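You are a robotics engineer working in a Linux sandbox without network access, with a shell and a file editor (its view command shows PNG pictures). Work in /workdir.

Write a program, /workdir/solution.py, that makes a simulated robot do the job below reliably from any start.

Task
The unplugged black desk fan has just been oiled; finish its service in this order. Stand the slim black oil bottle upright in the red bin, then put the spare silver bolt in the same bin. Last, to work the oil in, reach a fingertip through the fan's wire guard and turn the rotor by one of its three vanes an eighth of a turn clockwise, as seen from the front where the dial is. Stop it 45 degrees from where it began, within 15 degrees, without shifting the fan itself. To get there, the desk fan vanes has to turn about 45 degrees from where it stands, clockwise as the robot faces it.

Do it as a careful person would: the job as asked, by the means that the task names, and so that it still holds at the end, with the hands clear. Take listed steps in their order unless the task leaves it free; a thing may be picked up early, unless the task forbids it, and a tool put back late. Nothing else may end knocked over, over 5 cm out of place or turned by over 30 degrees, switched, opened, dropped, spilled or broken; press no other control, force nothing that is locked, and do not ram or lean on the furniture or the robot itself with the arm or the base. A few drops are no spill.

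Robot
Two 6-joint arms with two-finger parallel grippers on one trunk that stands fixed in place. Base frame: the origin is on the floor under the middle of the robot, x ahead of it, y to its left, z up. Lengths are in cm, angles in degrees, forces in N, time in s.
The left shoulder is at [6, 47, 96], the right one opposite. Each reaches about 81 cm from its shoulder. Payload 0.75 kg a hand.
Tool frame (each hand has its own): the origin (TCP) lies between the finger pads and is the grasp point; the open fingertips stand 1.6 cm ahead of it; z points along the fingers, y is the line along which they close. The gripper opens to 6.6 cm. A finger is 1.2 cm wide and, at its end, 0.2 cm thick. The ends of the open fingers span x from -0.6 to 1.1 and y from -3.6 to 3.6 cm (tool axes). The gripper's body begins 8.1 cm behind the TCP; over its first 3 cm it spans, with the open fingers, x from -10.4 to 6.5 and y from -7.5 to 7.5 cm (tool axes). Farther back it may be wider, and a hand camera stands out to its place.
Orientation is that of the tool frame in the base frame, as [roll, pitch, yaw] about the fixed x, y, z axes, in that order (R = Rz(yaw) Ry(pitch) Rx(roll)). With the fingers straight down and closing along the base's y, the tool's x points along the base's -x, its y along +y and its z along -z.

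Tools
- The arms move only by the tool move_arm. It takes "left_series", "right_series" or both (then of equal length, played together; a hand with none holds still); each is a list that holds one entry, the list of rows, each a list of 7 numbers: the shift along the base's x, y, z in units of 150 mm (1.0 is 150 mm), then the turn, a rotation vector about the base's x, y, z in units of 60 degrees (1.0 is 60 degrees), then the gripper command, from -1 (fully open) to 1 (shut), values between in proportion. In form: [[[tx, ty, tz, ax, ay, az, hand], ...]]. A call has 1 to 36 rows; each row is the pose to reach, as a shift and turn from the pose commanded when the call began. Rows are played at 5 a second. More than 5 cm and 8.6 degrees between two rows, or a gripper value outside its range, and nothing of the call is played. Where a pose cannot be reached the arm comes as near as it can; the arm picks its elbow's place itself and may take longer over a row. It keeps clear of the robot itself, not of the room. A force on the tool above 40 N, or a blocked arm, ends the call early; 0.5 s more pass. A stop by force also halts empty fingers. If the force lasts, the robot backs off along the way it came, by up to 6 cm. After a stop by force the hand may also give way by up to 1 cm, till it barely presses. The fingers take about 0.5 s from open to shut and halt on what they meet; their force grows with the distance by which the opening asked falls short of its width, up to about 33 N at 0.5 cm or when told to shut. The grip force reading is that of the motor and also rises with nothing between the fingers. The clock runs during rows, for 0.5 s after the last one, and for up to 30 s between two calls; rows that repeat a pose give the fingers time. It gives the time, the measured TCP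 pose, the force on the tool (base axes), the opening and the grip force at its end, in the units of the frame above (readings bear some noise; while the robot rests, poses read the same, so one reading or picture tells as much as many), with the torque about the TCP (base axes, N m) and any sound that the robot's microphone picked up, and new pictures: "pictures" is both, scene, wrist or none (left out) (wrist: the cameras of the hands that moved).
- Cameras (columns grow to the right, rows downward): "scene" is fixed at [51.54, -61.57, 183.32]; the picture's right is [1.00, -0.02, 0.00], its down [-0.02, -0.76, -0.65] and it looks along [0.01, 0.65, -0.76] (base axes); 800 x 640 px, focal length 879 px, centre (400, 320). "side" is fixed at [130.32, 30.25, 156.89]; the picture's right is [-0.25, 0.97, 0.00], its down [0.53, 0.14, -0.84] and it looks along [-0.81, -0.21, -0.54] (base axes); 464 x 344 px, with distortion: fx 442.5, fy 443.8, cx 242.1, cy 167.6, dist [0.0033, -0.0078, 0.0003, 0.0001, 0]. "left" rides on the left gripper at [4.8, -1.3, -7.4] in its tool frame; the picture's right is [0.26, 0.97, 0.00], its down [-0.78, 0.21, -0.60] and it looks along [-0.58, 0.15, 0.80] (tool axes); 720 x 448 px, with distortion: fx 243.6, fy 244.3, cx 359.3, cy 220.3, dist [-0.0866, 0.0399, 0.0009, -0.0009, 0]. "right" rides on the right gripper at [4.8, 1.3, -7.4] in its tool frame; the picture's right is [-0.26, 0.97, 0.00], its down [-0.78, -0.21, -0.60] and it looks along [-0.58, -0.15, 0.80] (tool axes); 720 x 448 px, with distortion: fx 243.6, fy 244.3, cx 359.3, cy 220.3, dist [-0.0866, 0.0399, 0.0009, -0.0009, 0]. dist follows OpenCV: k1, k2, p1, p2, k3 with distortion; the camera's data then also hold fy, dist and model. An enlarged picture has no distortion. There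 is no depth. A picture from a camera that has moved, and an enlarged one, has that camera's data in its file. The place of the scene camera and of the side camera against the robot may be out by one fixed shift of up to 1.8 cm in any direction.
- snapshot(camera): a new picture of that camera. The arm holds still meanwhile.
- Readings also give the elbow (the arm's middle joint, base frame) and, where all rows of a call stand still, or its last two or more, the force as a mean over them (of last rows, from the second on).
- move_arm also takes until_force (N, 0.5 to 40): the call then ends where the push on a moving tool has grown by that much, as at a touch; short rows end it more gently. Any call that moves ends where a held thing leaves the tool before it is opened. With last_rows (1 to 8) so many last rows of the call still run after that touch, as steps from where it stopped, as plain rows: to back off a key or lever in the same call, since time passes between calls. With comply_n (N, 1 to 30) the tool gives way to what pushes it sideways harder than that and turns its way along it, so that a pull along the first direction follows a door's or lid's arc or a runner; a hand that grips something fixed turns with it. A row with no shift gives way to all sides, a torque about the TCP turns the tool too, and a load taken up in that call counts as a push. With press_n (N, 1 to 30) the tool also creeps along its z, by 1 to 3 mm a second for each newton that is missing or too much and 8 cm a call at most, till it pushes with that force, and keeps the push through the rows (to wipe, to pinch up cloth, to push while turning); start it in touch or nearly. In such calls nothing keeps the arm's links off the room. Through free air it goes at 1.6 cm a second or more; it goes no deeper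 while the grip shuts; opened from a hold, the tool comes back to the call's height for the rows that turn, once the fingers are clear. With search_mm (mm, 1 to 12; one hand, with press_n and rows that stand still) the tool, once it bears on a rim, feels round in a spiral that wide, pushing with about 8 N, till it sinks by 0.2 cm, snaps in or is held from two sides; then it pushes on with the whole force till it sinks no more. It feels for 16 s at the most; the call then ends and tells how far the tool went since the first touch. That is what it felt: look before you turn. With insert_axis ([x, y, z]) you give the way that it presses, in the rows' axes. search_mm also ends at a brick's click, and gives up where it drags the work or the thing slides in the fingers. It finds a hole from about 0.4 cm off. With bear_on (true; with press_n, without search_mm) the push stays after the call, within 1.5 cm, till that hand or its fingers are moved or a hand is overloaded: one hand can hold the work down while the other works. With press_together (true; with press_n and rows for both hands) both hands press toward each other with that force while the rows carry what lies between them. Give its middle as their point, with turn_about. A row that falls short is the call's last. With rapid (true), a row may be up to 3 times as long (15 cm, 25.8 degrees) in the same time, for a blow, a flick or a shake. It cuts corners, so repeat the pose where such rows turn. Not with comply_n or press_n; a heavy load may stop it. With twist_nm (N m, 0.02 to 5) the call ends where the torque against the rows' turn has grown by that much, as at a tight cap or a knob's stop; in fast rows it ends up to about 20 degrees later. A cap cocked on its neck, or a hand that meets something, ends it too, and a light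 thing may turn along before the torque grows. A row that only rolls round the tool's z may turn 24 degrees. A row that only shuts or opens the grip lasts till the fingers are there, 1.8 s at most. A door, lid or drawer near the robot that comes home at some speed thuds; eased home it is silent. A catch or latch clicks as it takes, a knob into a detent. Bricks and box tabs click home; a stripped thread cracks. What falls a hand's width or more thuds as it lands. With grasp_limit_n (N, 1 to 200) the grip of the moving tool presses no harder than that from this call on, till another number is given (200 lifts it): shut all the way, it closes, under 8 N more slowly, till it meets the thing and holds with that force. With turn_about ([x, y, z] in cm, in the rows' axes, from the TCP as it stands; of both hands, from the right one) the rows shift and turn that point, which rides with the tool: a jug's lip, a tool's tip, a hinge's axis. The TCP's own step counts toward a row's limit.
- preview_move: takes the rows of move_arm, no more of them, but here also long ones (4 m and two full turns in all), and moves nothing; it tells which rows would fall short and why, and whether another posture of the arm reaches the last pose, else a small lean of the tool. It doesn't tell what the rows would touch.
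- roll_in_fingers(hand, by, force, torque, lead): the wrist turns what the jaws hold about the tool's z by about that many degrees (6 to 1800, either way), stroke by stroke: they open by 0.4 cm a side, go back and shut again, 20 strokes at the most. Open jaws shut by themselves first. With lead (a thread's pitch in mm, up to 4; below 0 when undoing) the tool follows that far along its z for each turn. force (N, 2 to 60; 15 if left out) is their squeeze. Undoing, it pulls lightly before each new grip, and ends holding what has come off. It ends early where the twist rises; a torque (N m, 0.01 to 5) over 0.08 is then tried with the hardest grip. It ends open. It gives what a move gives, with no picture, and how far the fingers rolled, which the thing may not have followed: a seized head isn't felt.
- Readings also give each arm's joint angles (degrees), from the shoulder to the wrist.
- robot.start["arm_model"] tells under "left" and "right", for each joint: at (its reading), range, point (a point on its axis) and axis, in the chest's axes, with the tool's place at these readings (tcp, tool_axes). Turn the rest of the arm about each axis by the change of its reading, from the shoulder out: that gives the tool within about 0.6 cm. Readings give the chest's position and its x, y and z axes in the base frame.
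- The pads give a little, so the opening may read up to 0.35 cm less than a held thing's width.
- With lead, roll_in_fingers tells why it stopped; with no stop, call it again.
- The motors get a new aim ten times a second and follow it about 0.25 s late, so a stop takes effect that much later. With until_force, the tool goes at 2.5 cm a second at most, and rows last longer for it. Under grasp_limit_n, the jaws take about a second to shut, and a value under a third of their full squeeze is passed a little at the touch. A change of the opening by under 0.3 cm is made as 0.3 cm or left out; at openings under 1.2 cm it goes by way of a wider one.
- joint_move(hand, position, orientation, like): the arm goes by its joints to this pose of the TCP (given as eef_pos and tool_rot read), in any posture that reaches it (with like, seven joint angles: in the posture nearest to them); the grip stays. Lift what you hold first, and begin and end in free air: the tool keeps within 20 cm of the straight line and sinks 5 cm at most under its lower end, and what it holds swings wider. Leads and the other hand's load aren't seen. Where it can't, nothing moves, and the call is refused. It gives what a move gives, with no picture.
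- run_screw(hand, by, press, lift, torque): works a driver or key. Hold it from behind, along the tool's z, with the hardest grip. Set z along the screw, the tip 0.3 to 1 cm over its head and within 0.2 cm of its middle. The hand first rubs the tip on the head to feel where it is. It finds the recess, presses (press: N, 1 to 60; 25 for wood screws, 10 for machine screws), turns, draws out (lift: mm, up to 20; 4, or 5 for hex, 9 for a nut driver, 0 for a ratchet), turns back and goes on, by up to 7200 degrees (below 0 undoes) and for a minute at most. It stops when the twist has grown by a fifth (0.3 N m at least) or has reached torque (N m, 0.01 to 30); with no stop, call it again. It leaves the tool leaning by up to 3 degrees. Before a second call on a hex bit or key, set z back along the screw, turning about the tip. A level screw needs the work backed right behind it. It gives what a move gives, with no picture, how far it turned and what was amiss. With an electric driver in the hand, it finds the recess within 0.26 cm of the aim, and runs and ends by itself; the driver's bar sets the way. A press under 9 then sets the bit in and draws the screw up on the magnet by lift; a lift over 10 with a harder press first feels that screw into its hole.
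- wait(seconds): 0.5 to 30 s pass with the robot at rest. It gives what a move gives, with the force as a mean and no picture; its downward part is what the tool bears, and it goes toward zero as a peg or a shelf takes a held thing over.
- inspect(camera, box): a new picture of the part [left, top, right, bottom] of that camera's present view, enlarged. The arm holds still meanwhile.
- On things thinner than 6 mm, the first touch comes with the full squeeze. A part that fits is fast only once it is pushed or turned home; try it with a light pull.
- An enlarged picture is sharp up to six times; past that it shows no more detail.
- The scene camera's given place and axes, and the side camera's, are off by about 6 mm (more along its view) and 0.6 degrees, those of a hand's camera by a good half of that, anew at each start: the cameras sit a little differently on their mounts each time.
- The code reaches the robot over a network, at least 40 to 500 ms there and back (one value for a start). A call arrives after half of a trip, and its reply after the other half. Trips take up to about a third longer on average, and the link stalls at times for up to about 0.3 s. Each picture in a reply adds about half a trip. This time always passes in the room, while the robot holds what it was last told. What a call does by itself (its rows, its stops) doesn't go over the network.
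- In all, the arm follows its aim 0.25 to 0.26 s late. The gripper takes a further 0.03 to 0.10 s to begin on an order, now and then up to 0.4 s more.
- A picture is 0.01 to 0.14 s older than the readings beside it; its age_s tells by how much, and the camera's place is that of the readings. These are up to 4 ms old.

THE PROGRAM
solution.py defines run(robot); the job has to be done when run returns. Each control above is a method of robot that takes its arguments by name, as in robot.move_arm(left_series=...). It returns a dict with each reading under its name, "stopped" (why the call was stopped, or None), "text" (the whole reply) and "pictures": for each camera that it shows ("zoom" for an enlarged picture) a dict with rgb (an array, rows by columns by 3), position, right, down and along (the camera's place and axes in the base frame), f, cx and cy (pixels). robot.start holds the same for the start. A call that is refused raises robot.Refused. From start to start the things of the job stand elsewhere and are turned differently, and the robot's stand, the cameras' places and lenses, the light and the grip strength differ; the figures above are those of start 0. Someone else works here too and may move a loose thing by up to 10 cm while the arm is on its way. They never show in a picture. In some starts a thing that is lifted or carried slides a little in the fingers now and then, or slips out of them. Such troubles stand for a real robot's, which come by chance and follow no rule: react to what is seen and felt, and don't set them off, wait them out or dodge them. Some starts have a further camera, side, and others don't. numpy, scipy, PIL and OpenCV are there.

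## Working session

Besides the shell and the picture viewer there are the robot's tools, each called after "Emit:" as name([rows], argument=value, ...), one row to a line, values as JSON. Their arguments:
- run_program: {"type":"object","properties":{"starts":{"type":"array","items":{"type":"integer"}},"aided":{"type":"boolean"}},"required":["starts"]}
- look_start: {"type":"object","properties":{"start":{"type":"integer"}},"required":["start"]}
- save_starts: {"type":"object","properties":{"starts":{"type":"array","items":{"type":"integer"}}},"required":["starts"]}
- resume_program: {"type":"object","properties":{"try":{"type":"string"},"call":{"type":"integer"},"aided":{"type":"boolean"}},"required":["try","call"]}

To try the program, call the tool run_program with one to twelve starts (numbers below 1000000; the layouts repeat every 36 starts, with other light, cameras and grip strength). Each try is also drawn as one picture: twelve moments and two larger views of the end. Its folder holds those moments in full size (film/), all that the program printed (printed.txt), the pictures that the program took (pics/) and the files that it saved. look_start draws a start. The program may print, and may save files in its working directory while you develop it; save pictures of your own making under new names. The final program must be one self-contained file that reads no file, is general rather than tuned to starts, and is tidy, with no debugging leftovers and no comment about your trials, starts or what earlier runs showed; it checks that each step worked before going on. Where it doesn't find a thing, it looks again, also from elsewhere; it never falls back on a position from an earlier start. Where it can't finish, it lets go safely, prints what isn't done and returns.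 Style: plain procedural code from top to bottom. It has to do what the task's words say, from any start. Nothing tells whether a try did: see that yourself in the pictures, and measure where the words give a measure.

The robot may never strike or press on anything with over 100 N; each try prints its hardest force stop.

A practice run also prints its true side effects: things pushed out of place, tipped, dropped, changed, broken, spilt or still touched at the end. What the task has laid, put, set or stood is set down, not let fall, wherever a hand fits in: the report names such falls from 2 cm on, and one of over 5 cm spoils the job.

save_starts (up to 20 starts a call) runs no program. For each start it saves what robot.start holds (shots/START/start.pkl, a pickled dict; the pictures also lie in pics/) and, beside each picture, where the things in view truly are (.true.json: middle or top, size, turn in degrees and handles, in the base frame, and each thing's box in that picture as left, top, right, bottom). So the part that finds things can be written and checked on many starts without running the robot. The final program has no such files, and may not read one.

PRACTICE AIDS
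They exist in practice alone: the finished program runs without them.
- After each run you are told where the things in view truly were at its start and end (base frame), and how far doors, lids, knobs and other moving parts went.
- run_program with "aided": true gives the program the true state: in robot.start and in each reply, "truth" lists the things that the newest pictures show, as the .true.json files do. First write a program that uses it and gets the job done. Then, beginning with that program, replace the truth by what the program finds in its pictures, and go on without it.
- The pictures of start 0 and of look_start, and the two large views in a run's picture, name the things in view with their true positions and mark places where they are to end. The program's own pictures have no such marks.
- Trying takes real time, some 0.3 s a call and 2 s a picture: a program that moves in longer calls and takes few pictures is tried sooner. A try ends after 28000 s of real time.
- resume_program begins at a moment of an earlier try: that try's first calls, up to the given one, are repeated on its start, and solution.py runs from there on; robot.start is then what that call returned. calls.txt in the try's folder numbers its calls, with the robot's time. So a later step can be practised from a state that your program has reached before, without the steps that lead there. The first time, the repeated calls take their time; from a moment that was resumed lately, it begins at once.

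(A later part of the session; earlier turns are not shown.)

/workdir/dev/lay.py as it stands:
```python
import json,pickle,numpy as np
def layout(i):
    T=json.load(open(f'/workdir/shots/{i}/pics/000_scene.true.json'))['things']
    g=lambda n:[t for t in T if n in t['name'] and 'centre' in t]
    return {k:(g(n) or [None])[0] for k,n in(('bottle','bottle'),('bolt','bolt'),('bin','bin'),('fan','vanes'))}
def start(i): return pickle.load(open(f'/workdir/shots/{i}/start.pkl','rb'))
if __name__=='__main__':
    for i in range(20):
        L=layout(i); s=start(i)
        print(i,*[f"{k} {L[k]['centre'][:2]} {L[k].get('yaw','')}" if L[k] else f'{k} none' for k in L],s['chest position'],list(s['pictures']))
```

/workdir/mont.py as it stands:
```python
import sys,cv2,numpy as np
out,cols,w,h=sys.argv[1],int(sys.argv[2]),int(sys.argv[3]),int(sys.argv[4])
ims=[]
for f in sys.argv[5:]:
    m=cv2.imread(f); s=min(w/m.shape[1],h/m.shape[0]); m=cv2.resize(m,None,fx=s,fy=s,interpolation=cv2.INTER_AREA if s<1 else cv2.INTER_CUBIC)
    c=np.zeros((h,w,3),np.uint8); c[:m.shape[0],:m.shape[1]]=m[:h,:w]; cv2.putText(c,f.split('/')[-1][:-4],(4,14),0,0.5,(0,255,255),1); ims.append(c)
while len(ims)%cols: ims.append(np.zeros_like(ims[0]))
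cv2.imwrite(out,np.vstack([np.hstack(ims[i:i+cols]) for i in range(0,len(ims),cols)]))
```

```bash
cd /workdir && sed -n 1135,1495p solution.py
```

```text
# ---------------------------------------------------------------- bottle and bolt

def touch_down(robot, arm, pose, low):
    """Creep down toward a height over a pose. Returns the height at which the hand is held up, or None."""
    heights, stops, held_up = [arm["pose"][0][2] - pose[0][2]], 0, False
    for aim in np.linspace(heights[0], low, int(abs(heights[0] - low) / 0.4) + 2)[1:]:
        stops += not play(robot, arm, [inverse(arm, *raised(pose, aim))], learn=0)
        heights.append(arm["pose"][0][2] - pose[0][2])
        held_up = stops > 1 or (heights[-1] > aim + 1 and heights[-3:][0] - heights[-1] < 0.25)
        if held_up or arm["width"] < EMPTY:
            break
    play(robot, arm, [arm["q"]], learn=0, ease=True)
    return heights[-1] if held_up else None


def pinch_low(robot, arm, pose):
    """Narrow the fingers at a pose on the table. A leaning hand sinks meanwhile, to keep its lower fingertip down."""
    width = arm["width"]
    for opening, final in ((2.2, 2.2), (1.5, 0.8)):
        sink = 0.45 + abs(pose[1][2, 1]) * (width - final) / 2
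        play(robot, arm, [inverse(arm, *raised(pose, -sink))], opening=opening, hold=1, learn=0)


def let_go(robot, arm, name):
    """Open a little and draw back."""
    play(robot, arm, [arm["q"]], opening=max(arm["opening"], RODS[name]["opening"][0]), hold=3, learn=0)
    pose = arm["pose"]
    move(robot, arm, backed(name, pose, 4), step=0.7, learn=0)
    move(robot, arm, backed(name, pose, 12), step=1.5)


def route(plan):
    return plan["name"], plan["arm"]["hand"], plan["partner"] and plan["partner"]["hand"]


def choose_plan(arms, world, name, tried):
    """The best way to the bin: straight there, or by way of a spot on the table if both legs are then easier."""
    def burden(plan):
        return plan["cost"] + tried.count(route(plan))

    hinders = hindrance(arms, world, name)
    plans = [plan_carry(arm, world, name, hinders=hinders) for arm in arms.values()]
    for arm, partner, limit in (("right", "left", RODS[name]["easy"]), ("left", "left", 5), ("left", "right", 6)):
        if min(map(burden, plans)) > limit:
            relay = plan_carry(arms[arm], world, name, arms[partner])
            onward = plan_carry(arms[partner], {**world, name: relay["rest"]}, name, hinders=hinders)
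            plans.append({**relay, "cost": max(relay["cost"], onward["cost"]) + 0.3})
    return min((plan for plan in plans if plan["cost"] < BLOCKED), key=burden, default=None)


def still_there(robot, arm, world, name):
    """Find a thing more exactly with the hand's camera. False if it does not show where it was."""
    pose, score = refit(look(robot, arm), world, name, near(2.5, 20), 1500, shaded=True)
    if score < RODS[name]["near"] or norm(pose[0] - world[name][0]) > 2:
        return False
    world[name] = on_table(name, pose)
    return True


def reach_for(robot, plan, world, confirmed):
    """Close in on a thing look by look, till the fingers are round it. False if they do not get there.
    A thing whose place two surveys have 'confirmed' is taken even if the hand's own camera misses it."""
    arm, name, rod = plan["arm"], plan["name"], RODS[plan["name"]]

    def grip_pose(far=0):
        return backed(name, taking(arm, name, world[name][0], world[name][1][:, 2], *plan["grip"])[0], far)

    far, close = rod["looks"]
    arrived = travel(robot, arm, world, inverse(arm, *grip_pose(far)))
    if not (arrived and (still_there(robot, arm, world, name) or confirmed)):
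        return False
    ready = (move(robot, arm, grip_pose(close), step=1.2, opening=rod["opening"][1], grasp_limit_n=rod["squeeze"])
             and (still_there(robot, arm, world, name) or confirmed)
             and move(robot, arm, grip_pose(2), step=0.7))
    if ready and name == "bolt":
        height = touch_down(robot, arm, grip_pose(), -2) or 0
        ready = height < 0.7 + abs(arm["pose"][1][2, 1]) * arm["width"] / 2
        if ready:
            pinch_low(robot, arm, raised(grip_pose(), height))
    elif ready:
        ready = move(robot, arm, grip_pose(), step=0.5)
    if not ready:
        let_go(robot, arm, name)
    return ready


def grip(robot, arm, name, pose):
    """Shut the fingers on a thing at a pose. Returns the load, or None."""
    load = dict(name=name, hold=hold_of(arm, pose))
    play(robot, arm, [arm["q"]], opening=0, hold=5, learn=0)
    if not holding(arm, name):
        return None
    if name == "bottle":
        load["hold"], load["shades"] = see_hold(take_picture(robot, arm), load["hold"], 0, 2, (-0.1, 0.1), (-1.2, 1))
    return load


def put_back(robot, arm, load, pose):
    """Bring the load back to the pose from which it was lifted."""
    middle, frame = held_pose(arm, load["hold"])
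    R = aligning(frame[:, 2], pose[1][:, 2])
    touch_down(robot, arm, (pose[0] + R @ (arm["pose"][0] - middle), R @ arm["pose"][1]), -1)


def pick_up(robot, plan, world, confirmed):
    """Grip a thing and lift it. If it slides in the fingers, it is put back and gripped afresh. The load, or None."""
    arm, name = plan["arm"], plan["name"]
    for _ in range(5):
        if not reach_for(robot, plan, world, confirmed):
            break
        load, confirmed = grip(robot, arm, name, world[name]), False
        if load:
            move(robot, arm, raised(arm["pose"], 3), step=0.7, learn=0)
            if not has_slid(robot, arm, load):
                return load
        if not load or arm["width"] < EMPTY:
            let_go(robot, arm, name)
            break
        put_back(robot, arm, load, world[name])
        let_go(robot, arm, name)
    return None


def watch(robot, arms, shifts, arm):
    """What the other hand's camera and the fixed ones see of a hand at work."""
    return [look(robot, other) for other in arms.values() if other is not arm] + fixed_views(robot, shifts)


def bin_moved(views, shifts, world):
    """Whether the bin now stands elsewhere; if so, its new pose is noted."""
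    pose = find(views, {}, "bin", world["bin"])
    if pose is None:
        return False
    swing = wrap(turn_vector(pose[1] @ world["bin"][1].T)[2], 180)
    if norm(pose[0] - world["bin"][0]) < 1.2 and abs(swing) < 7:
        return False
    world.update(locate(views, world, shifts))
    return True


def lower(robot, arm, plan, load):
    """Lower the load to its spot, and tell whether it may be let go there.
    The gently held bottle gives way in the fingers on what it meets, so it is looked at below the rim and when down."""
    if load["name"] == "bolt":
        height = touch_down(robot, arm, plan["spot"], -3 if plan["partner"] else -1) or 0
        return plan["partner"] is not None or height < min(2.5, LONGEST_FALL - plan["fall"])
    for low in (3, -1):
        touch_down(robot, arm, plan["spot"], low)
        has_slid(robot, arm, load)
        middle, R = held_pose(arm, load["hold"])
        if arm["width"] < EMPTY or R[2, 2] < cosd(9) or middle[2] > TABLE + STANDING + max(low, 0) + 1.6:
            return False
    return True


def sink(robot, arm, name):
    """Take a held thing straight down to whatever is under it."""
    touch_down(robot, arm, arm["pose"], TABLE + RODS[name]["lowest"] - arm["pose"][0][2])


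def put_down(robot, arms, shifts, plan, world, load):
    """Carry the load to its spot and set it down, planning anew whenever it slides in the fingers.
    If the bin will not take it, it goes on the table."""
    arm, name = plan["arm"], load["name"]
    for partner in [plan["partner"]] * 6 + [arm] * 3:
        world.pop(name, None)
        if arm["width"] < EMPTY:
            if name == "bolt":
                world[name] = on_table(name, held_pose(arm, load["hold"]))
            return
        plan = plan_carry(arm, world, name, partner, load["hold"], hindrance(arms, world, name))
        if plan["cost"] > BLOCKED and partner is not arm:
            continue
        over = raised(plan["spot"], 4 if partner else RODS[name]["above"] - plan["gap"])
        if not travel(robot, arm, world, inverse(arm, *over), load):
            continue
        if partner is None and bin_moved(watch(robot, arms, shifts, arm), shifts, world):
            continue
        if lower(robot, arm, plan, load):
            break
        move(robot, arm, over, step=0.8, learn=0)
        has_slid(robot, arm, load)
    else:
        sink(robot, arm, name)
    world[name] = held_pose(arm, load["hold"])
    let_go(robot, arm, name)


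def is_put_away(world, name):
    return in_bin(world, name) and (name == "bolt" or world[name][1][2, 2] > 0.9)


def fill_bin(robot, arms, shifts, world):
    """Bring first the bottle, then the bolt into the bin, and see after each carry how the things stand."""
    tried, last_seen, in_doubt = [], np.zeros(3), False
    while True:
        survey(robot, arms, shifts, world, in_doubt)
        name = "bolt" if is_put_away(world, "bottle") else "bottle"
        if is_put_away(world, name):
            return
        for needed, words in (("bin", "red bin"), ("foot", "fan"), (name, name)):
            if needed not in world:
                raise Trouble("no camera shows the " + words)
        if len(tried) == 16:
            raise Trouble("the %s is still not in the bin after many tries" % name)
        plan = choose_plan(arms, world, name, tried)
        if plan is None and in_doubt:
            raise Trouble("neither arm has room to bring the %s to the bin" % name)
        in_doubt = plan is None
        if plan:
            tried.append(route(plan))
            confirmed, last_seen = norm(world[name][0] - last_seen) < 1, world[name][0]
            load = pick_up(robot, plan, world, confirmed)
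            if load:
                put_down(robot, arms, shifts, plan, world, load)


# ---------------------------------------------------------------- the rotor
# One finger of the open hand goes in flat through the guard's shoulder, between its front and its rim.

TIP = np.array([0.37, 3.37, 1.61])
FINGER = np.array([0, -sind(14.7), cosd(14.7)])
ACROSS = np.cross(FINGER, X)
DEEP, SHALLOW = 2.55, 2.15  # The fingertip eases out as it sweeps, so that it does not bear on the vane's slope.
WANTED = 45
# Angles from a vane's middle at which the finger goes in and at which it pushes: clockwise on the vane's slope,
# and anticlockwise against its edge.
ONWARD, BACK = (12, -8.5), (-42, -36)


def upright(fan):
    """The fan's pose without the roll about its shaft, which the like wires leave open."""
    return fan[0], fan[1] @ about(X, -angle(fan[1][2, 1], fan[1][2, 2]))


def reaching(fan, a, depth):
    """The tool pose that has the fingertip 'depth' inside the guard at angle a, in the middle of the slightly
    twelve-sided gap. The wrist trails: clear of the table low down, and within reach high up."""
    p, frame = upright(fan)
    gap = -2.77 * X + (11.76 + 0.12 * cosd(12 * a)) * outward(a)
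    x, z = -outward(a + 90), unit(X - outward(a))
    R = np.column_stack([x, np.cross(z, x), z]) @ about(ACROSS, np.interp(a, (-50, 0, 12, 36), (15, 0, 0, -25)))
    return p + frame @ (gap + R @ (depth * FINGER - TIP)), frame @ R


def face_fan(robot, arms, shifts, world):
    """Look at the fan from the front. Returns its pose and the angle of a vane."""
    for offset, facing in (((-31, -4, 1.5), 15), ((-34, -9, -3), 25), ((-28, 3, 5), 0)):
        if "foot" in world:
            guess = world["foot"][0] + FOOT_TO_RIM
            stand_off(robot, arms["right"], world, (*(guess + offset), facing, 34, 0))
            view = look(robot, arms["right"])
            fan, score = find_guard(view, (guess, np.eye(3)), guess)
            vane, contrast = vane_angle(view, upright(fan))
            if score > 0.25 and contrast > 0.25:
                return fan, vane
        survey(robot, arms, shifts, world)
    raise Trouble("the fan's guard and vanes cannot be made out")


def track_guard(robot, arm, fan, depth):
    """The fan's pose in a new picture of the hand, searched the wider the farther the finger still is from it."""
    view, tip = look(robot, arm), arm["pose"][0] + arm["pose"][1] @ TIP
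    if depth < -2:
        return fit_guard(view, fan, tip, (2, 0.7), (6, 3, 2, 1.3), 300)
    return fit_guard(view, fan, tip, (0.8, 0.25), (3, 2, 1.3), 30)


def shortfall(arm, goal):
    """How far the fingertip is from where a tool pose would have it, in that pose's axes."""
    return (goal[0] - arm["pose"][0] - arm["pose"][1] @ TIP) @ goal[1] + TIP


def stroke(robot, arm, world, fan, first, last):
    """Put the fingertip through the guard at one angle, sweep it to another, and draw it out backwards.
    It is steered clear of the gap's walls, and never forced much deeper than it has got."""
    sense = np.sign(last - first)
    way = [(first, depth) for depth in (-3, -1.3, 0, 1)] + [(first + 2 * sense, 1.8)]
    way += list(np.linspace((first + 4 * sense, DEEP), (last, SHALLOW), int(abs(last - first) / 6) + 2))
    a, depth, steer = first, -7, 0
    ran = (travel(robot, arm, world, inverse(arm, *reaching(fan, a, -14)))
           and move(robot, arm, reaching(fan, a, depth), step=1, grasp_limit_n=FIRM))
    for next_a, next_depth in way:
        found, score = track_guard(robot, arm, fan, depth) if ran else (fan, 0)
        if score < 0.2:
            break
        if depth > 2:
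            next_depth = min(next_depth, depth + 0.3 - shortfall(arm, reaching(found, a, depth)) @ FINGER)
        fan, a, depth = found, next_a, next_depth
        p, R = goal = reaching(fan, a, depth)
        ran = move(robot, arm, (p + steer * R @ ACROSS, R), step=1 if depth < 1.5 else 0.5, learn=0.7 * (depth < 0.5))
        ran = ran and (depth < -2 or shortfall(arm, goal) @ FINGER < 0.7)
        if depth > 0.5:
            steer = np.clip(steer + 0.6 * shortfall(arm, goal) @ ACROSS, -0.4, 0.4)
    for out, back in ((1.6, 4), (0.8, 5), (-1, 5), (-4, 8), (-12, 12)):
        if out < depth:
            found, score = track_guard(robot, arm, fan, depth) if depth > 0 else (fan, 0)
            fan, a, depth = found if score > 0.2 else fan, a - sense * min(back, abs(a - first)), out
            move(robot, arm, reaching(fan, a, depth), step=0.5 if depth > -2 else 1.5, learn=0)


def turn_rotor(robot, arms, shifts, world):
    """Turn the rotor clockwise, with further strokes if the view from the front shows that it fell short or ran on."""
    before, start = face_fan(robot, arms, shifts, world)
    arm, fan, turned = arms["right"], before, 0
    for _ in range(5):
        enter, push = ONWARD if turned < WANTED else BACK
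        strokes = [(vane - turned + enter, vane - WANTED + push) for vane in start + np.array([-120, 0, 120])]
        costs = [max(strain(arm, without(world, "foot"), inverse(arm, *reaching(fan, a, depth)), OPEN)
                     for a, depth in ((first, -14), (first, DEEP), (last, SHALLOW))) for first, last in strokes]
        if min(costs) > BLOCKED:
            break
        stroke(robot, arm, world, fan, *strokes[np.argmin(costs)])
        fan, now = face_fan(robot, arms, shifts, world)
        turned = wrap(start - now - WANTED, 120) + WANTED
        if abs(turned - WANTED) < 10:
            break
    if abs(turned - WANTED) > 13:
        raise Trouble("the rotor has turned by %.0f degrees" % turned)
    if norm(fan[0] - before[0]) > 1.5:
        raise Trouble("the fan has shifted")
    return turned


# ---------------------------------------------------------------- the job

def get_ready(robot, arms, shifts, world):
    """Find the hand cameras' places and the fan, and calibrate the arms on it."""
    pictures = robot.start["pictures"]
    for hand, arm in arms.items():
        find_mount(arm, pictures[hand])
    world.update(locate([{**pictures[camera], "name": camera} for camera in shifts], world, shifts))
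    for _ in range(3):
        if "foot" in world and calibrate_arms(robot, arms, world):
            return
        survey(robot, arms, shifts, world)
    raise Trouble("the fan's guard cannot be made out")


def give_up(robot, arms, world, reason):
    """Say what is left to do, and set down whatever a hand still holds."""
    steps = ["the %s into the bin" % name for name in RODS if not is_put_away(world, name)] + ["the rotor's turn"]
    print("Not done: %s; %s." % (", ".join(steps), reason))
    for arm in arms.values():
        if arm["opening"] == 0 and arm["width"] > EMPTY:
            name = "bolt" if is_put_away(world, "bottle") else "bottle"
            sink(robot, arm, name)
            let_go(robot, arm, name)


def run(robot):
    arms = {hand: make_arm(robot.start, hand) for hand in ("left", "right")}
    shifts = {camera: np.zeros(3) for camera in ("scene", "side") if camera in robot.start["pictures"]}
    world = {}
    try:
        get_ready(robot, arms, shifts, world)
        fill_bin(robot, arms, shifts, world)
        turned = turn_rotor(robot, arms, shifts, world)
        print("Done: bottle and bolt are in the bin, and the rotor has turned by %.0f degrees." % turned)
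    except (Trouble, robot.Refused) as trouble:
        give_up(robot, arms, world, trouble)
```

```bash
cd /workdir && ls runs/058_start7005/pics | grep png | tr '\n' ' '; echo; sed -n 76,150p runs/058_start7005/calls.txt | tr '\n' ';'; echo; cat dev/mont.py | head -30; ls mont.py 2>/dev/null
```

```text
000_left.png 000_right.png 000_scene.png 000_side.png 003_left.png 006_left.png 010_left.png 013_left.png 016_left.png 021_right.png 024_right.png 027_right.png 031_right.png 034_right.png 040_left.png 041_right.png 042_scene.png 043_side.png 046_left.png 048_left.png 053_left.png 055_left.png 058_left.png 060_left.png 062_left.png 063_right.png 064_scene.png 065_side.png 086_left.png 100_left.png 102_left.png 105_left.png 107_left.png 109_left.png 110_right.png 111_scene.png 112_side.png 133_left.png 147_left.png 154_left.png 155_right.png 156_scene.png 157_side.png 160_right.png 162_right.png 201_left.png 202_right.png 203_scene.png 204_side.png 207_left.png 209_left.png 226_right.png 227_scene.png 228_side.png 257_left.png 258_right.png 259_scene.png 260_side.png 262_right.png 266_right.png 268_right.png 270_right.png 272_right.png 274_right.png 276_right.png 278_right.png 280_right.png 282_right.png 284_right.png 286_right.png 288_right.png 291_right.png 293_right.png 295_right.png 297_right.png 299_right.png 301_right.png 303_right.png 305_right.png 310_right.png 
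76 284.9 s move_arm;77 285.8 s move_arm;78 286.8 s move_arm;79 287.8 s move_arm;80 288.7 s move_arm;81 289.6 s move_arm;82 290.5 s move_arm;83 294.3 s move_arm;84 295.2 s move_arm;85 307.0 s move_arm;86 307.9 s move_arm;87 310.8 s move_arm;88 311.7 s move_arm;89 314.5 s move_arm;90 315.4 s move_arm;91 316.9 s move_arm;92 317.1 s snapshot;93 317.5 s snapshot;94 320.8 s move_arm;95 321.7 s move_arm;96 322.6 s move_arm;97 323.7 s move_arm;98 324.6 s move_arm;99 325.6 s move_arm;100 326.5 s move_arm;101 327.4 s move_arm;102 328.3 s move_arm;103 329.2 s move_arm;104 330.1 s move_arm;105 331.0 s move_arm;106 331.9 s move_arm;107 332.9 s move_arm;108 333.8 s move_arm;109 334.7 s move_arm;110 335.6 s move_arm;111 336.5 s move_arm;112 337.8 s move_arm;113 338.7 s move_arm;114 340.2 s move_arm;115 341.1 s move_arm;116 342.0 s move_arm;117 342.9 s move_arm;118 343.8 s move_arm;119 344.7 s move_arm;120 345.6 s move_arm;121 346.6 s move_arm;122 347.6 s move_arm;123 348.5 s move_arm;124 349.4 s move_arm;125 350.3 s move_arm;126 351.2 s move_arm;127 352.1 s move_arm;128 354.4 s move_arm;129 356.2 s move_arm;130 358.1 s move_arm;131 366.8 s move_arm;132 368.3 s move_arm;133 369.2 s move_arm;134 370.2 s move_arm;135 370.5 s snapshot;136 370.8 s snapshot;137 406.9 s move_arm;138 407.9 s move_arm;139 409.8 s move_arm;140 410.7 s move_arm;141 412.4 s move_arm;142 413.3 s move_arm;143 414.2 s move_arm;144 415.1 s move_arm;145 416.1 s move_arm;146 417.0 s move_arm;147 418.1 s move_arm;148 419.0 s move_arm;149 419.9 s move_arm;150 421.0 s move_arm;
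mont.pycat: dev/mont.py: No such file or directory
```

```bash
cd /workdir && ls runs/058_start7233/pics | grep png | tr '\n' ' '; echo; echo; ls runs/058_start7157/pics | grep png | tr '\n' ' '; echo; echo;  ls runs/058_start7311/pics | grep png | tr '\n' ' '; ls runs/058_start7005/pics | grep json | head -3; cat runs/058_start7005/pics/$(ls runs/058_start7005/pics | grep json | sed -n 20p)
```

```text
000_left.png 000_right.png 000_scene.png 000_side.png 004_left.png 007_left.png 011_left.png 014_left.png 017_left.png 023_right.png 026_right.png 029_right.png 033_right.png 036_right.png 040_left.png 042_right.png 043_scene.png 044_side.png 047_right.png 049_right.png 054_right.png 056_right.png 066_right.png 069_right.png 073_right.png 075_right.png 079_right.png 082_right.png 084_right.png 086_right.png 092_right.png 106_right.png 113_left.png 114_right.png 115_scene.png 116_side.png 119_left.png 121_left.png 125_left.png 127_left.png 130_left.png 132_left.png 134_left.png 135_right.png 136_scene.png 137_side.png 157_left.png 171_left.png 178_left.png 179_right.png 180_scene.png 181_side.png 184_right.png 186_right.png 226_left.png 227_right.png 228_scene.png 229_side.png 232_left.png 234_left.png 251_right.png 252_scene.png 253_side.png 285_left.png 286_right.png 287_scene.png 288_side.png 289_right.png 292_right.png 294_right.png 296_right.png 298_right.png 301_right.png 303_right.png 305_right.png 307_right.png 309_right.png 311_right.png 313_right.png 315_right.png 317_right.png 319_right.png 321_right.png 323_right.png 325_right.png 328_right.png 330_right.png 332_right.png 337_right.png 

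000_left.png 000_right.png 000_scene.png 000_side.png 004_left.png 007_left.png 011_left.png 014_left.png 017_left.png 023_right.png 026_right.png 029_right.png 033_right.png 036_right.png 040_left.png 042_right.png 043_scene.png 044_side.png 047_right.png 049_right.png 054_right.png 056_right.png 059_right.png 061_right.png 063_right.png 064_left.png 065_scene.png 066_side.png 086_right.png 099_right.png 106_left.png 107_right.png 108_scene.png 109_side.png 112_right.png 114_right.png 153_left.png 154_right.png 155_scene.png 156_side.png 159_left.png 161_left.png 183_left.png 184_right.png 185_scene.png 186_side.png 189_left.png 191_left.png 209_right.png 210_scene.png 211_side.png 243_left.png 244_right.png 245_scene.png 246_side.png 248_right.png 252_right.png 254_right.png 256_right.png 258_right.png 260_right.png 262_right.png 264_right.png 266_right.png 268_right.png 270_right.png 272_right.png 274_right.png 277_right.png 279_right.png 281_right.png 283_right.png 285_right.png 287_right.png 289_right.png 291_right.png 297_right.png 

000_left.png 000_right.png 000_scene.png 000_side.png 003_left.png 006_left.png 010_left.png 013_left.png 016_left.png 021_right.png 024_right.png 027_right.png 031_right.png 034_right.png 040_left.png 041_right.png 042_scene.png 043_side.png 046_right.png 048_right.png 053_right.png 055_right.png 058_right.png 060_right.png 062_right.png 067_right.png 080_right.png 087_left.png 088_right.png 089_scene.png 090_side.png 093_left.png 095_left.png 099_left.png 101_left.png 104_left.png 106_left.png 108_left.png 109_right.png 110_scene.png 111_side.png 131_left.png 144_left.png 151_left.png 152_right.png 153_scene.png 154_side.png 157_right.png 159_right.png 199_left.png 200_right.png 201_scene.png 202_side.png 205_left.png 207_left.png 225_right.png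 226_scene.png 227_side.png 260_left.png 261_right.png 262_scene.png 263_side.png 265_right.png 269_right.png 271_right.png 273_right.png 275_right.png 277_right.png 279_right.png 281_right.png 283_right.png 285_right.png 287_right.png 289_right.png 291_right.png 293_right.png 295_right.png 298_right.png 300_right.png 302_right.png 304_right.png 306_right.png 308_right.png 313_right.png 000_left.json
000_right.json
000_scene.json
{"position": [44.05, 1.0, 92.58], "right": [0.3194, 0.9132, -0.2532], "down": [-0.0721, 0.2899, 0.9543], "along": [0.9449, -0.2866, 0.1584], "f": 243.6, "cx": 359.3, "cy": 220.3, "fy": 244.3, "dist": [-0.0866, 0.0399, 0.0009, -0.0009, 0], "model": "radial", "age_s": 0.103}
```

```bash
cd /workdir && cat > /tmp/m.py <<'E'
import sys
from PIL import Image, ImageDraw
out, d, cols = sys.argv[1], sys.argv[2], int(sys.argv[3])
names = sys.argv[4:]
W,H=480,300
im = Image.new("RGB",(W*cols,H*((len(names)+cols-1)//cols)))
for k,n in enumerate(names):
    p=Image.open(f"{d}/pics/{n}.png").convert("RGB"); p.thumbnail((W,H))
    ImageDraw.Draw(p).text((4,4),n,fill=(255,255,0))
    im.paste(p,(W*(k%cols),H*(k//cols)))
im.save(out)
E
python3 /tmp/m.py /tmp/a7005.png runs/058_start7005 3 053_left 055_left 062_left 064_scene 086_left 100_left 102_left 109_left 111_scene 133_left 147_left 156_scene
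python3 /tmp/m.py /tmp/a7233.png runs/058_start7233 3 054_right 056_right 066_right 073_right 075_right 079_right 082_right 084_right 086_right 092_right 106_right 115_scene
```

```text
(no output)
```

View /tmp/a7005.png

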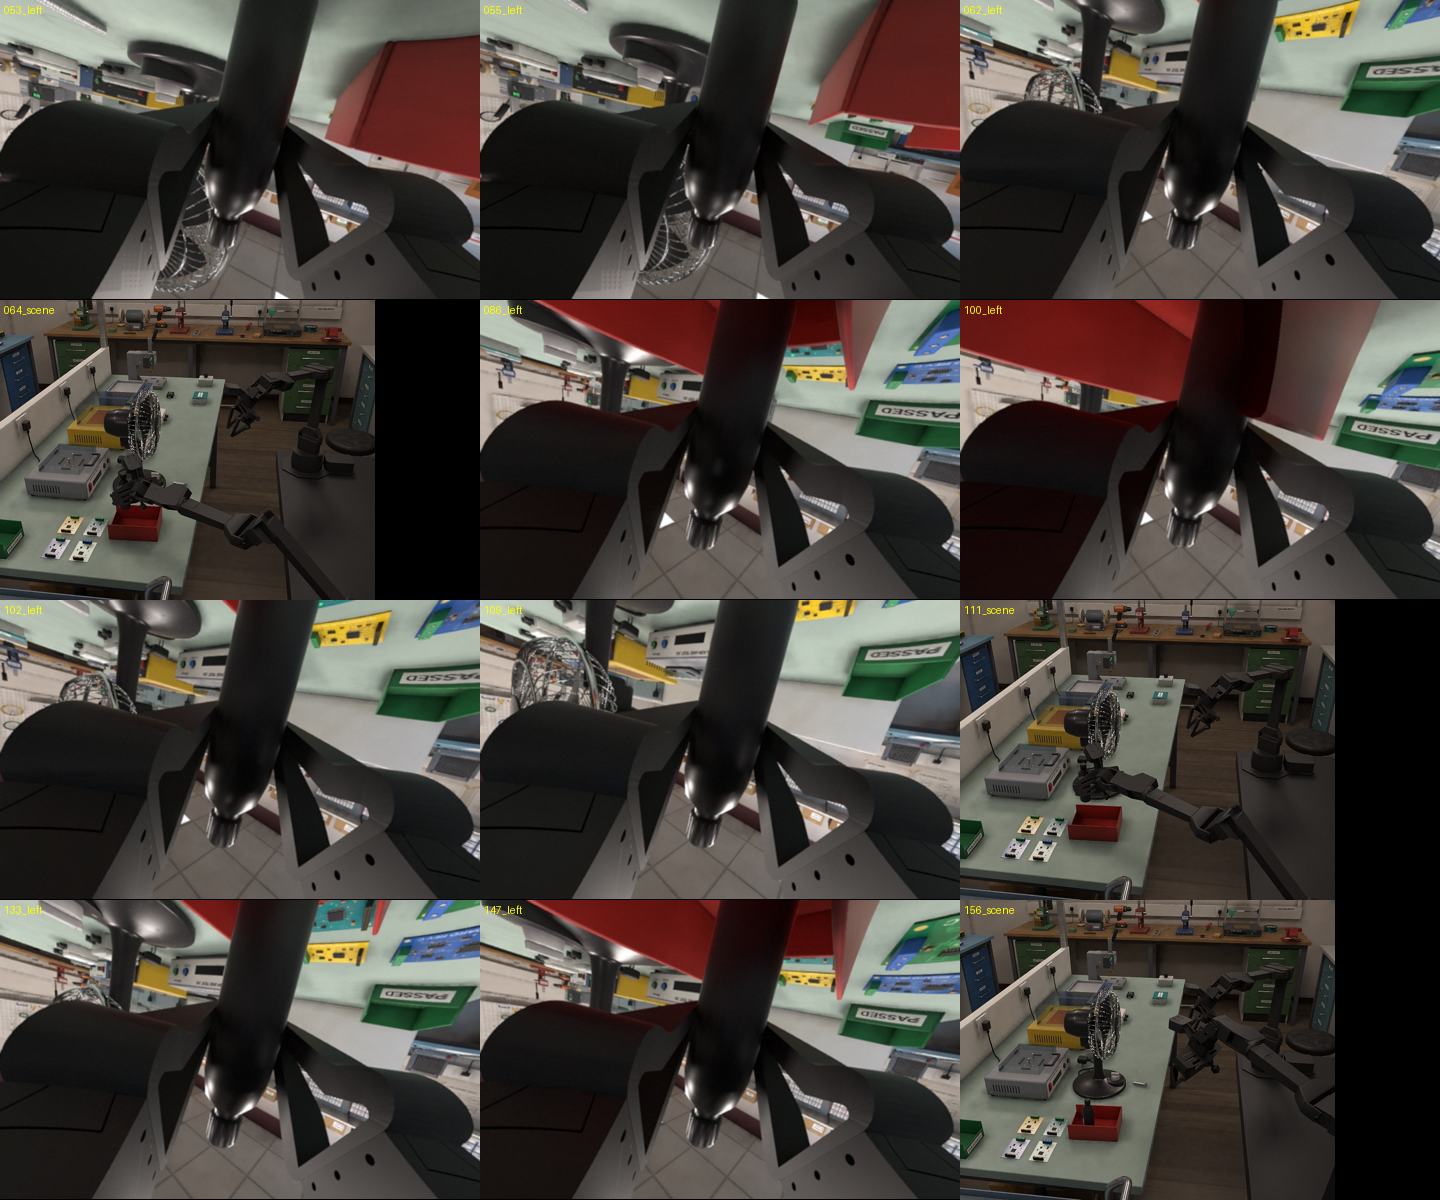

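View /tmp/a7233.png

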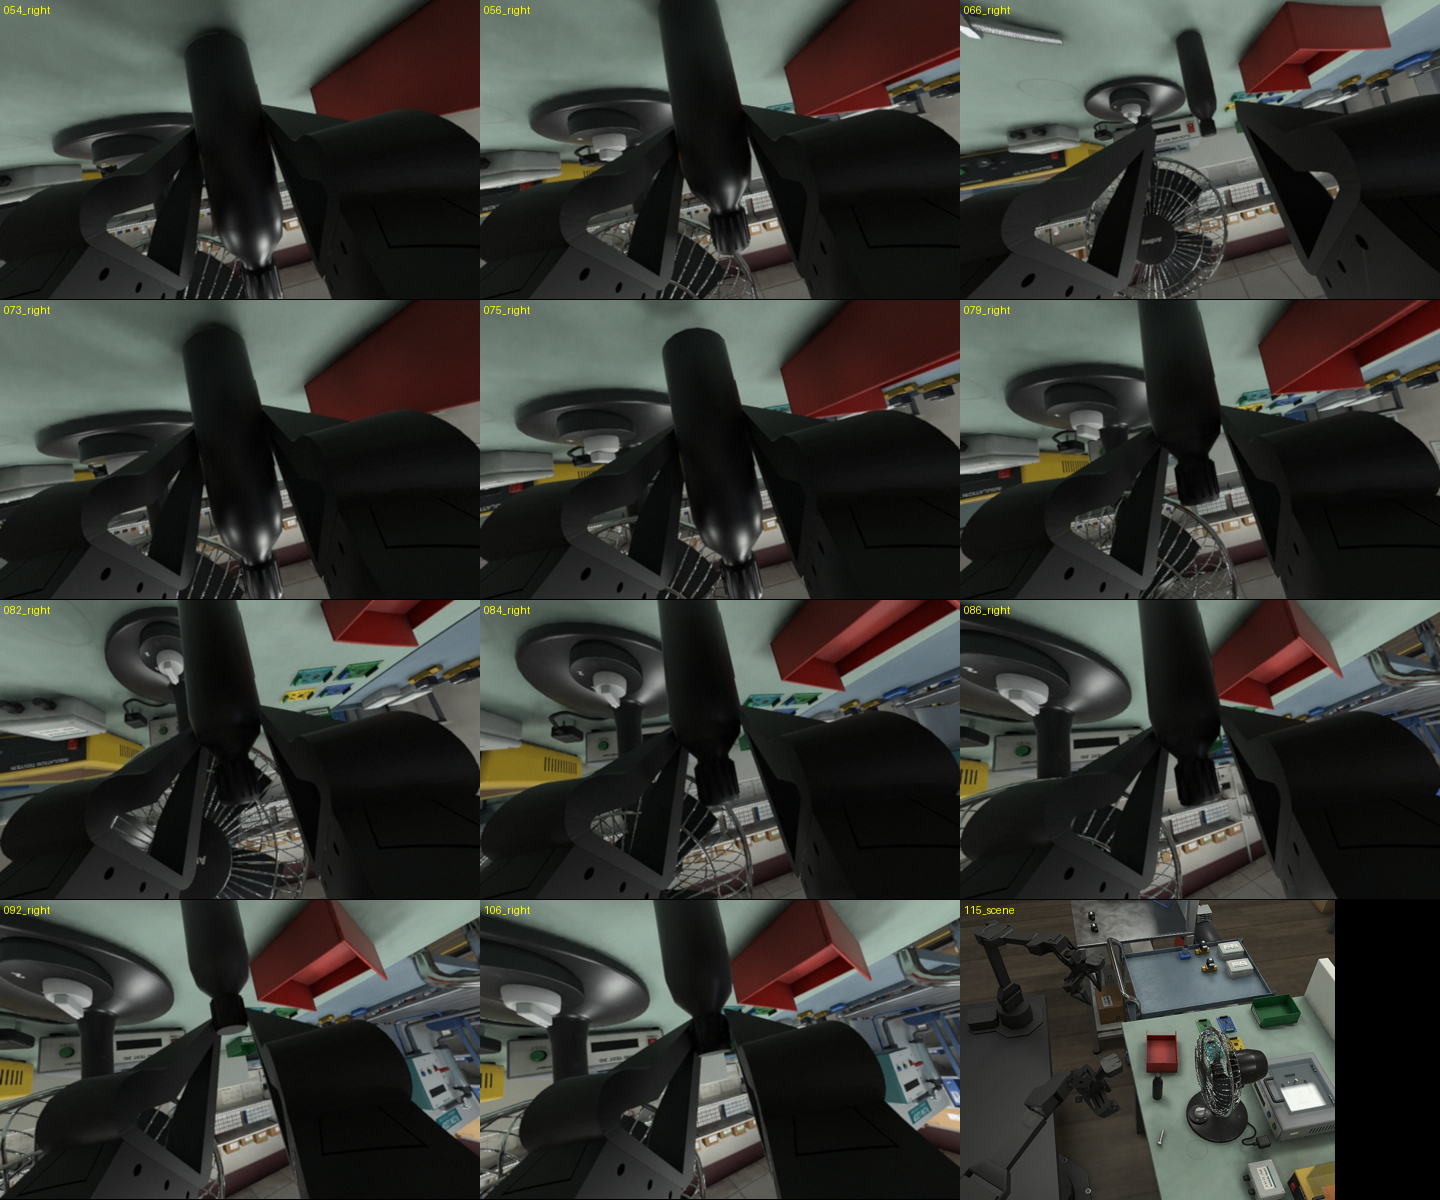

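```bash
cd /workdir && cat dev/env.py; sed -n 1,60p dev/t48.py; cat dev/trace.py; ls dev | tr '\n' ' '; nproc
```

```text
"""dev environment: loads src/*.py into one namespace"""
import glob,pickle,json,sys,time
sys.path.insert(0,'/workdir/dev')
for _f in sorted(glob.glob(__import__('os').environ.get('SRC','/workdir/src')+'/[a-z]_*.py')): exec(compile(open(_f).read(),_f,'exec'))
import lay
np.set_printoptions(precision=2,suppress=True,linewidth=200)
def bgr(pic,k=1): return cv2.resize(np.ascontiguousarray(pic['rgb'][:,:,::-1]),None,fx=k,fy=k,interpolation=cv2.INTER_CUBIC)
def dots(m,pic,P,col=(0,0,255),k=1,r=1):
    for u in project(pic,P).reshape(-1,2):
        if np.abs(u).max()<3000: cv2.circle(m,tuple(int(v*16) for v in u*k-.5),int(r*16),col,-1,cv2.LINE_AA,4)
    return m
def crop(m,pic,p,half,k=1,size=None):
    u=(project(pic,p)*k).astype(int); h=int(half*k*pic['f']/norm(np.array(p)-pic['position']))
    c=cv2.getRectSubPix(m,(2*h,2*h),(float(u[0]),float(u[1])))
    return cv2.resize(c,(size,size),interpolation=cv2.INTER_CUBIC) if size else c
def sheet(name,ims,cols):
    ims=list(ims)
    while len(ims)%cols: ims.append(np.zeros_like(ims[0]))
    cv2.imwrite('/workdir/v/'+name+'.png',np.vstack([np.hstack(ims[i:i+cols]) for i in range(0,len(ims),cols)]))
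def label(m,s): cv2.putText(m,str(s),(4,14),0,0.45,(0,255,255),1,cv2.LINE_AA); return m
def load(run):
    L=pickle.load(open(glob.glob('/workdir/runs/%s/log.pkl'%(run.replace(':','_start') if ':' in run else run+'*'))[0],'rb'))
    for e in L:
        if 'view' in e: e['view']['rgb']=cv2.imdecode(e['view']['rgb'],1)
    return L
def tr(truth,name):
    c=[t for t in truth or [] if {'foot':'vanes','bin':'rework bin'}.get(name,name) in t['name'] and 'centre' in t]
    return c[0] if c else None
import h10, env
from env import *
G=h10.G; al=h10.al
P=list(h10.PAIRS)
for f in sorted(glob.glob('/workdir/runs/039_*/log.pkl')+glob.glob('/workdir/runs/040_*/log.pkl')):
    n=f.split('/')[-2]
    for e in pickle.load(open(f,'rb')):
        if e['tag']!='hold': continue
        e['view']['rgb']=cv2.imdecode(e['view']['rgb'],1); e['s']=int(n[9:])
        if e['first']: P.append((e,[]))
        else: P[-1][1].append(e)
refs=[see_hold.__globals__.update(STRAY=0,LABEL=0) or see_hold(r['view'],r['hold'],0,2,(-.1,.1),(-1.2,1)) for r,_ in P]
for w in eval(sys.argv[1]):
    see_hold.__globals__.update(LABEL=w[0],STRAY=w[1]); out=[]; T_=[]; Z_=[]
    for (ref,E),(h,pat) in zip(P,refs):
        for e in E[:4]:
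            g,_=see_hold(e['view'],h,pat,35,np.maximum(np.array((-4,4) if e['w']>2.7 else (3,6.8))-al(h),(-.5,.5)),(-.75,.75))
            p,R=e['arms'][e['hand']]['pose']; T=tr(e['truth'],'bottle')
            if T is None: continue
            dt=np.degrees(np.arccos((R@g[1])[2].clip(-1,1)))-T['tilt']; dz=(p+R@g[0])[2]-T['centre'][2]; T_.append(dt); Z_.append(dz)
            if abs(dt)>4.5 or abs(dz)>1: out.append('%d/%d:%.0f,%.1f'%(e['s'],e['call'],dt,dz))
    print(w,'n',len(T_),'med %.2f %.2f rms %.2f'%(np.median(np.abs(T_)),np.median(np.abs(Z_)),np.sqrt(np.mean(np.square(T_)))),*out,flush=True)


# ================= dev tracing (not part of the solution)
import pickle, time, functools, traceback
np.set_printoptions(precision=1, suppress=True, linewidth=220)
LOG = []; STATE = dict(truth=None, calls=0, t=0, arms={}, world={}, load=None, tag='', reply=None)
def _tr(name):
    key = {'foot': 'vanes'}.get(name, name)
    c = [t for t in STATE['truth'] or [] if key in t['name'] and 'centre' in t and ('rework' in t['name'] or name != 'bin')]
    return c[0] if c else None
def _err(name, pose):
    t = _tr(name)
    if t is None: return '%s' % pose[0]
    c = np.array(t['centre']) + {'bin': [0, 0, -3], 'foot': [3.6, 0, -26.5]}.get(name, 0)
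    return '%s d%s' % (pose[0], pose[0] - c)
OUT = []; T0 = time.time()
def say(*a): OUT.append(' '.join(map(str, ('[%d %.0fs]' % (STATE['calls'], STATE['t']),) + a)))
class Spy:
    def __init__(s, r): s.r = r; s.start = r.start; s.Refused = r.Refused; STATE['truth'] = r.start.get('truth')
    def __getattr__(s, k):
        def f(*a, **kw):
            rep = getattr(s.r, k)(*a, **kw); STATE['calls'] += 1; STATE['t'] = rep.get('time_s', STATE['t'])
            STATE['pics'] = STATE.get('pics', 0) + len(rep.get('pictures') or {})
            if k == 'move_arm': STATE['reply'] = rep
            if rep.get('truth'): STATE['truth'] = rep['truth']
            if rep.get('stopped') or 'out of reach' in rep['text']: say('STOP', rep.get('stopped'), rep['text'][:160].replace('\n', ' '))
            for line in rep['text'].split('\n'):
                if 'sound' in line.lower() or 'heard' in line.lower(): say('SOUND', line[:120])
            return rep
        return f
def _keep(tag, view, **kw):
    v = {k: x for k, x in view.items() if k != 'colours'}
    v['rgb'] = cv2.imencode('.png', v['rgb'])[1]
    arms = {h: {k: a[k] for k in ('q', 'pose', 'width', 'shoulder', 'offset', 'shift')} for h, a in STATE['arms'].items()}
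    LOG.append(dict(tag=tag, call=STATE['calls'], view=v, truth=STATE['truth'], arms=arms, world=dict(STATE['world']), load=STATE['load'] and dict(STATE['load']), **kw))
def _wrap(name, after=None, before=None):
    if name not in globals(): return
    f = globals()[name]
    def g(*a, **k):
        pre = before(*a, **k) if before else None
        r = f(*a, **k)
        if after: after(r, pre, *a, **k)
        return r
    globals()[name] = g
def _tag(name): return lambda *a, **k: STATE.update(tag=name)
for _n in ('survey', 'still_there', 'watch', 'face_fan', 'track_guard'): _wrap(_n, before=_tag(_n))
_wrap('get_ready', before=lambda robot, arms, shifts, world: STATE.update(arms=arms, world=world))
_wrap('look', lambda r, pre, robot, arm: _keep(STATE['tag'], r, hand=arm['hand']))
_wrap('fixed_views', lambda r, pre, *a: [_keep(STATE['tag'], v) for v in r])
def _explain(r, pre, sights):
    for g in sights: _keep('guard', g['view'], hand=g['arm']['hand'], q=g['q'], rim=g['rim'], guard=g.get('guard'), score=g['score'])
    say('CAL', *['%d(%.0f)' % (100 * g['score'], norm(misfit(g, r)) if r is not None and 'guard' in g else -1) for g in sights], r, r is not None and _err('foot', (sights[0]['rim'] + r[18:] * [1, 1, 0] - FOOT_TO_RIM,)))
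_wrap('explain_sights', _explain)
_scores = []
_wrap('refit', lambda r, pre, v, w, n, *a, **k: _scores.append('%.2f' % r[1]))
def _find(r, pre, views, w, n, last=None):
    if r: _scores.clear(); [refit(v, {**w, n: r}, n, near(2 + 2 * (n == 'bin'), 12), 200) for v in views]
    say(' find', n, r and _err(n, r), '' if not r or n == 'foot' else 'yaw %.0f' % angle(*r[1][1::-1, 0 if r[1][2, 2] > .7 else 2]), 'LYING' * bool(r and n == 'bottle' and r[1][2, 2] < .7), *_scores[-len(views):]); _scores.clear()
_wrap('find', _find)
_wrap('still_there', lambda r, pre, robot, arm, w, n: say(' still', n, r, _err(n, w[n]), 'moved', w[n][0] - pre[0], _scores[-1]), lambda robot, arm, w, n: w[n])
_wrap('plan_carry', lambda r, pre, arm, w, n, *a, **k: say(' plan', n, arm['hand'], 'relay' if r['partner'] else 'direct', '%.2f' % r['cost'], 'grip', r['grip'], 'rest', r['rest'][0], 'gap %.1f fall %.1f slope %.0f' % (r['gap'], r['fall'], np.degrees(np.arccos(-r['spot'][1][2, 2])))) if r['cost'] < BLOCKED or len(a) > 1 else 0)
def _tips(arm): return placed(np.array([(x, s * arm['width'] / 2, 1.61) for x in (.86, -.11) for s in (1, -1)]), *arm['pose'])[:, 2].min()
_wrap('touch_down', lambda r, pre, robot, arm, pose, *a: say(' touch', r and round(r, 2), 'off', arm['pose'][0] - pose[0], 'tips z %.2f' % _tips(arm), STATE['reply'][arm['hand'] + '_wrist_force'], 'w', arm['width']))
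_wrap('pinch_low', lambda r, pre, robot, arm, pose: say(' pinch', arm['pose'][0] - pre, 'tips z %.2f' % _tips(arm), 'roll %.2f' % arm['pose'][1][2, 1], 'w', arm['width']), lambda robot, arm, pose: arm['pose'][0])
def _picked(r, pre, robot, plan, w, conf):
    n = plan['name']
    STATE['load'] = r and {**r, 'hand': plan['arm']['hand']}
    say('PICK', n, plan['arm']['hand'], '>' * bool(plan['partner']), 'conf' * bool(conf), r and (r['hold'][0], 'ax %.0f' % angle(r['hold'][1][2], r['hold'][1][0])), 'w', plan['arm']['width'])
_wrap('pick_up', _picked)
_wrap('put_back', lambda r, pre, *a: say('BACK'))
_wrap('lower', lambda r, pre, *a: say('LOWER', r))
_wrap('grip', lambda r, pre, robot, arm, n, pose: say(' grip', n, 'w', arm['width'], 'f', STATE['reply'][arm['hand'] + '_grasp_force']))
def _watched(r, pre, robot, arms, shifts, arm):
    L = STATE['load']; say(' watch', _err(L['name'], held_pose(arm, L['hold'])), 'tilt', (_tr(L['name']) or {}).get('tilt'), 'w', arm['width'])
_wrap('watch', _watched)
_wrap('put_down', lambda r, pre, robot, arms, shifts, plan, w, l: (say('PUT', l['name'], w.get(l['name'], [None])[0], 'w', plan['arm']['width']), STATE.update(load=None)))
def _track(r, pre, robot, arm, fan, depth):
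    t = _tr('foot') or {}; p, R = arm['pose']; Q = (p + R @ TIP - r[0][0]) @ upright(r[0])[1]; LOG[-1].update(fan0=fan, fan=r[0], depth=depth)
    say(' guard d%.1f sc %.2f tip x %.2f r %.2f a %.1f jump %.2f' % (depth, r[1], Q[0], norm(Q[1:]), angle(Q[2], -Q[1]), norm((p + R @ TIP - fan[0]) @ upright(fan)[1] - Q)), 'true', t.get('pivot'), t.get('axis'), t.get('now'))
_wrap('track_guard', _track)
def _face(r, pre, *a):
    LOG[-1].update(fan=r[0]); say('FACE', r[0][0], turn_vector(r[0][1]), 'vane', r[1], 'true', (_tr('foot') or {}).get('now'))
_wrap('face_fan', _face)
_run = run
def run(robot):
    try: _run(Spy(robot))
    except Exception: print(traceback.format_exc())
    finally: pickle.dump(LOG, open('log.pkl', 'wb')); open('trace.txt', 'w').write('\n'.join(OUT) + '\n'); print('wall %.0f cpu %.0f pics %d' % (time.time() - T0, time.process_time(), STATE.get('pics', 0)))


def _al(h): return (RODS['bottle']['grip'] - h[0]) @ h[1]
def _seen(r, pre, view, hold, pattern, swing, *a):
    h = r[0]; arm = STATE['holder']; T = _tr('bottle') or {}; p, R = arm['pose']
    _keep('hold', view, hand=arm['hand'], hold=hold, fit=h, first=swing < 5, w=arm['width'])
    say(' hold', 'first' if swing < 5 else 'later', 'w %.2f ax %.0f turn %.1f along %.1f->%.1f d %.1f tilt %.0f true' % (arm['width'], angle(hold[1][2], hold[1][0]), wrap(angle(h[1][2], h[1][0]) - angle(hold[1][2], hold[1][0])), _al(hold), _al(h), norm(h[0] - hold[0]), np.degrees(np.arccos((R @ h[1])[2]))), T.get('tilt'), _err('bottle', (p + R @ h[0],)), 'f', STATE['force'])
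_wrap('see_hold', _seen)
def _shot(r, pre, robot, arm): STATE['force'] = STATE['reply'][arm['hand'] + '_grasp_force']
_wrap('take_picture', _shot, before=lambda robot, arm: STATE.update(holder=arm))
b1.py b2.py b3.py c1.py c2.py e1.py e10.py e11.py e12.py e2.py e3.py e4.py e5.py e6.py e7.py e8.py e9.py ed.py env.py ev.py f4.py f5.py fake.py fan1.py fan2.py fan3.py fanX.pkl fanX3.pkl fing.pkl fing1.py fing2.py g1.py g2.py h1.py h10.py h11.py h12.py h13.py h14.py h2.py h3.py h4.py h5.py h6.py h7.py h8.py h9.py k1.py k2.py k3.py k4.py k5.py k6.py k7.py l1.py l2.py l3.py lay.py lib0.py lint.py look.py look2.py models.py noside.py p1.py p2.py plot.py q1.py q2.py q3.py r1.py r2.py r3.py r4.py r5.py rot.py s1.py s2.py s21.py s22.py s23.py s24.py s25.py s3.py s30.py s31.py shape.py sim.py stop_rotor.py sv.py t1.py t2.py t3.py t4.py t40.py t41.py t42.py t43.py t44.pkl t44.py t45.py t46.py t47.py t48.py t5.py t6.py t7.py t8.py trace.py tri.py u1.py u2.py v1.py v2.py v3.py vane1.py vis0.py w1.py w10.py w2.py w3.py w4.py w5.py w6.py w7.py w8.py w9.py x13.py x14.py x15.py x16.py x17.py x30.py x31.py x32.py xlib.py y1.py y2.py y3.py y4.py z1.py z2.py z3.py z4.py 2
```

Emit:
save_starts(starts=[7005])

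```text
shots/7005: start.pkl, pics/000_scene.true.json, pics/000_right.true.json, pics/000_left.true.json, pics/000_side.true.json
```

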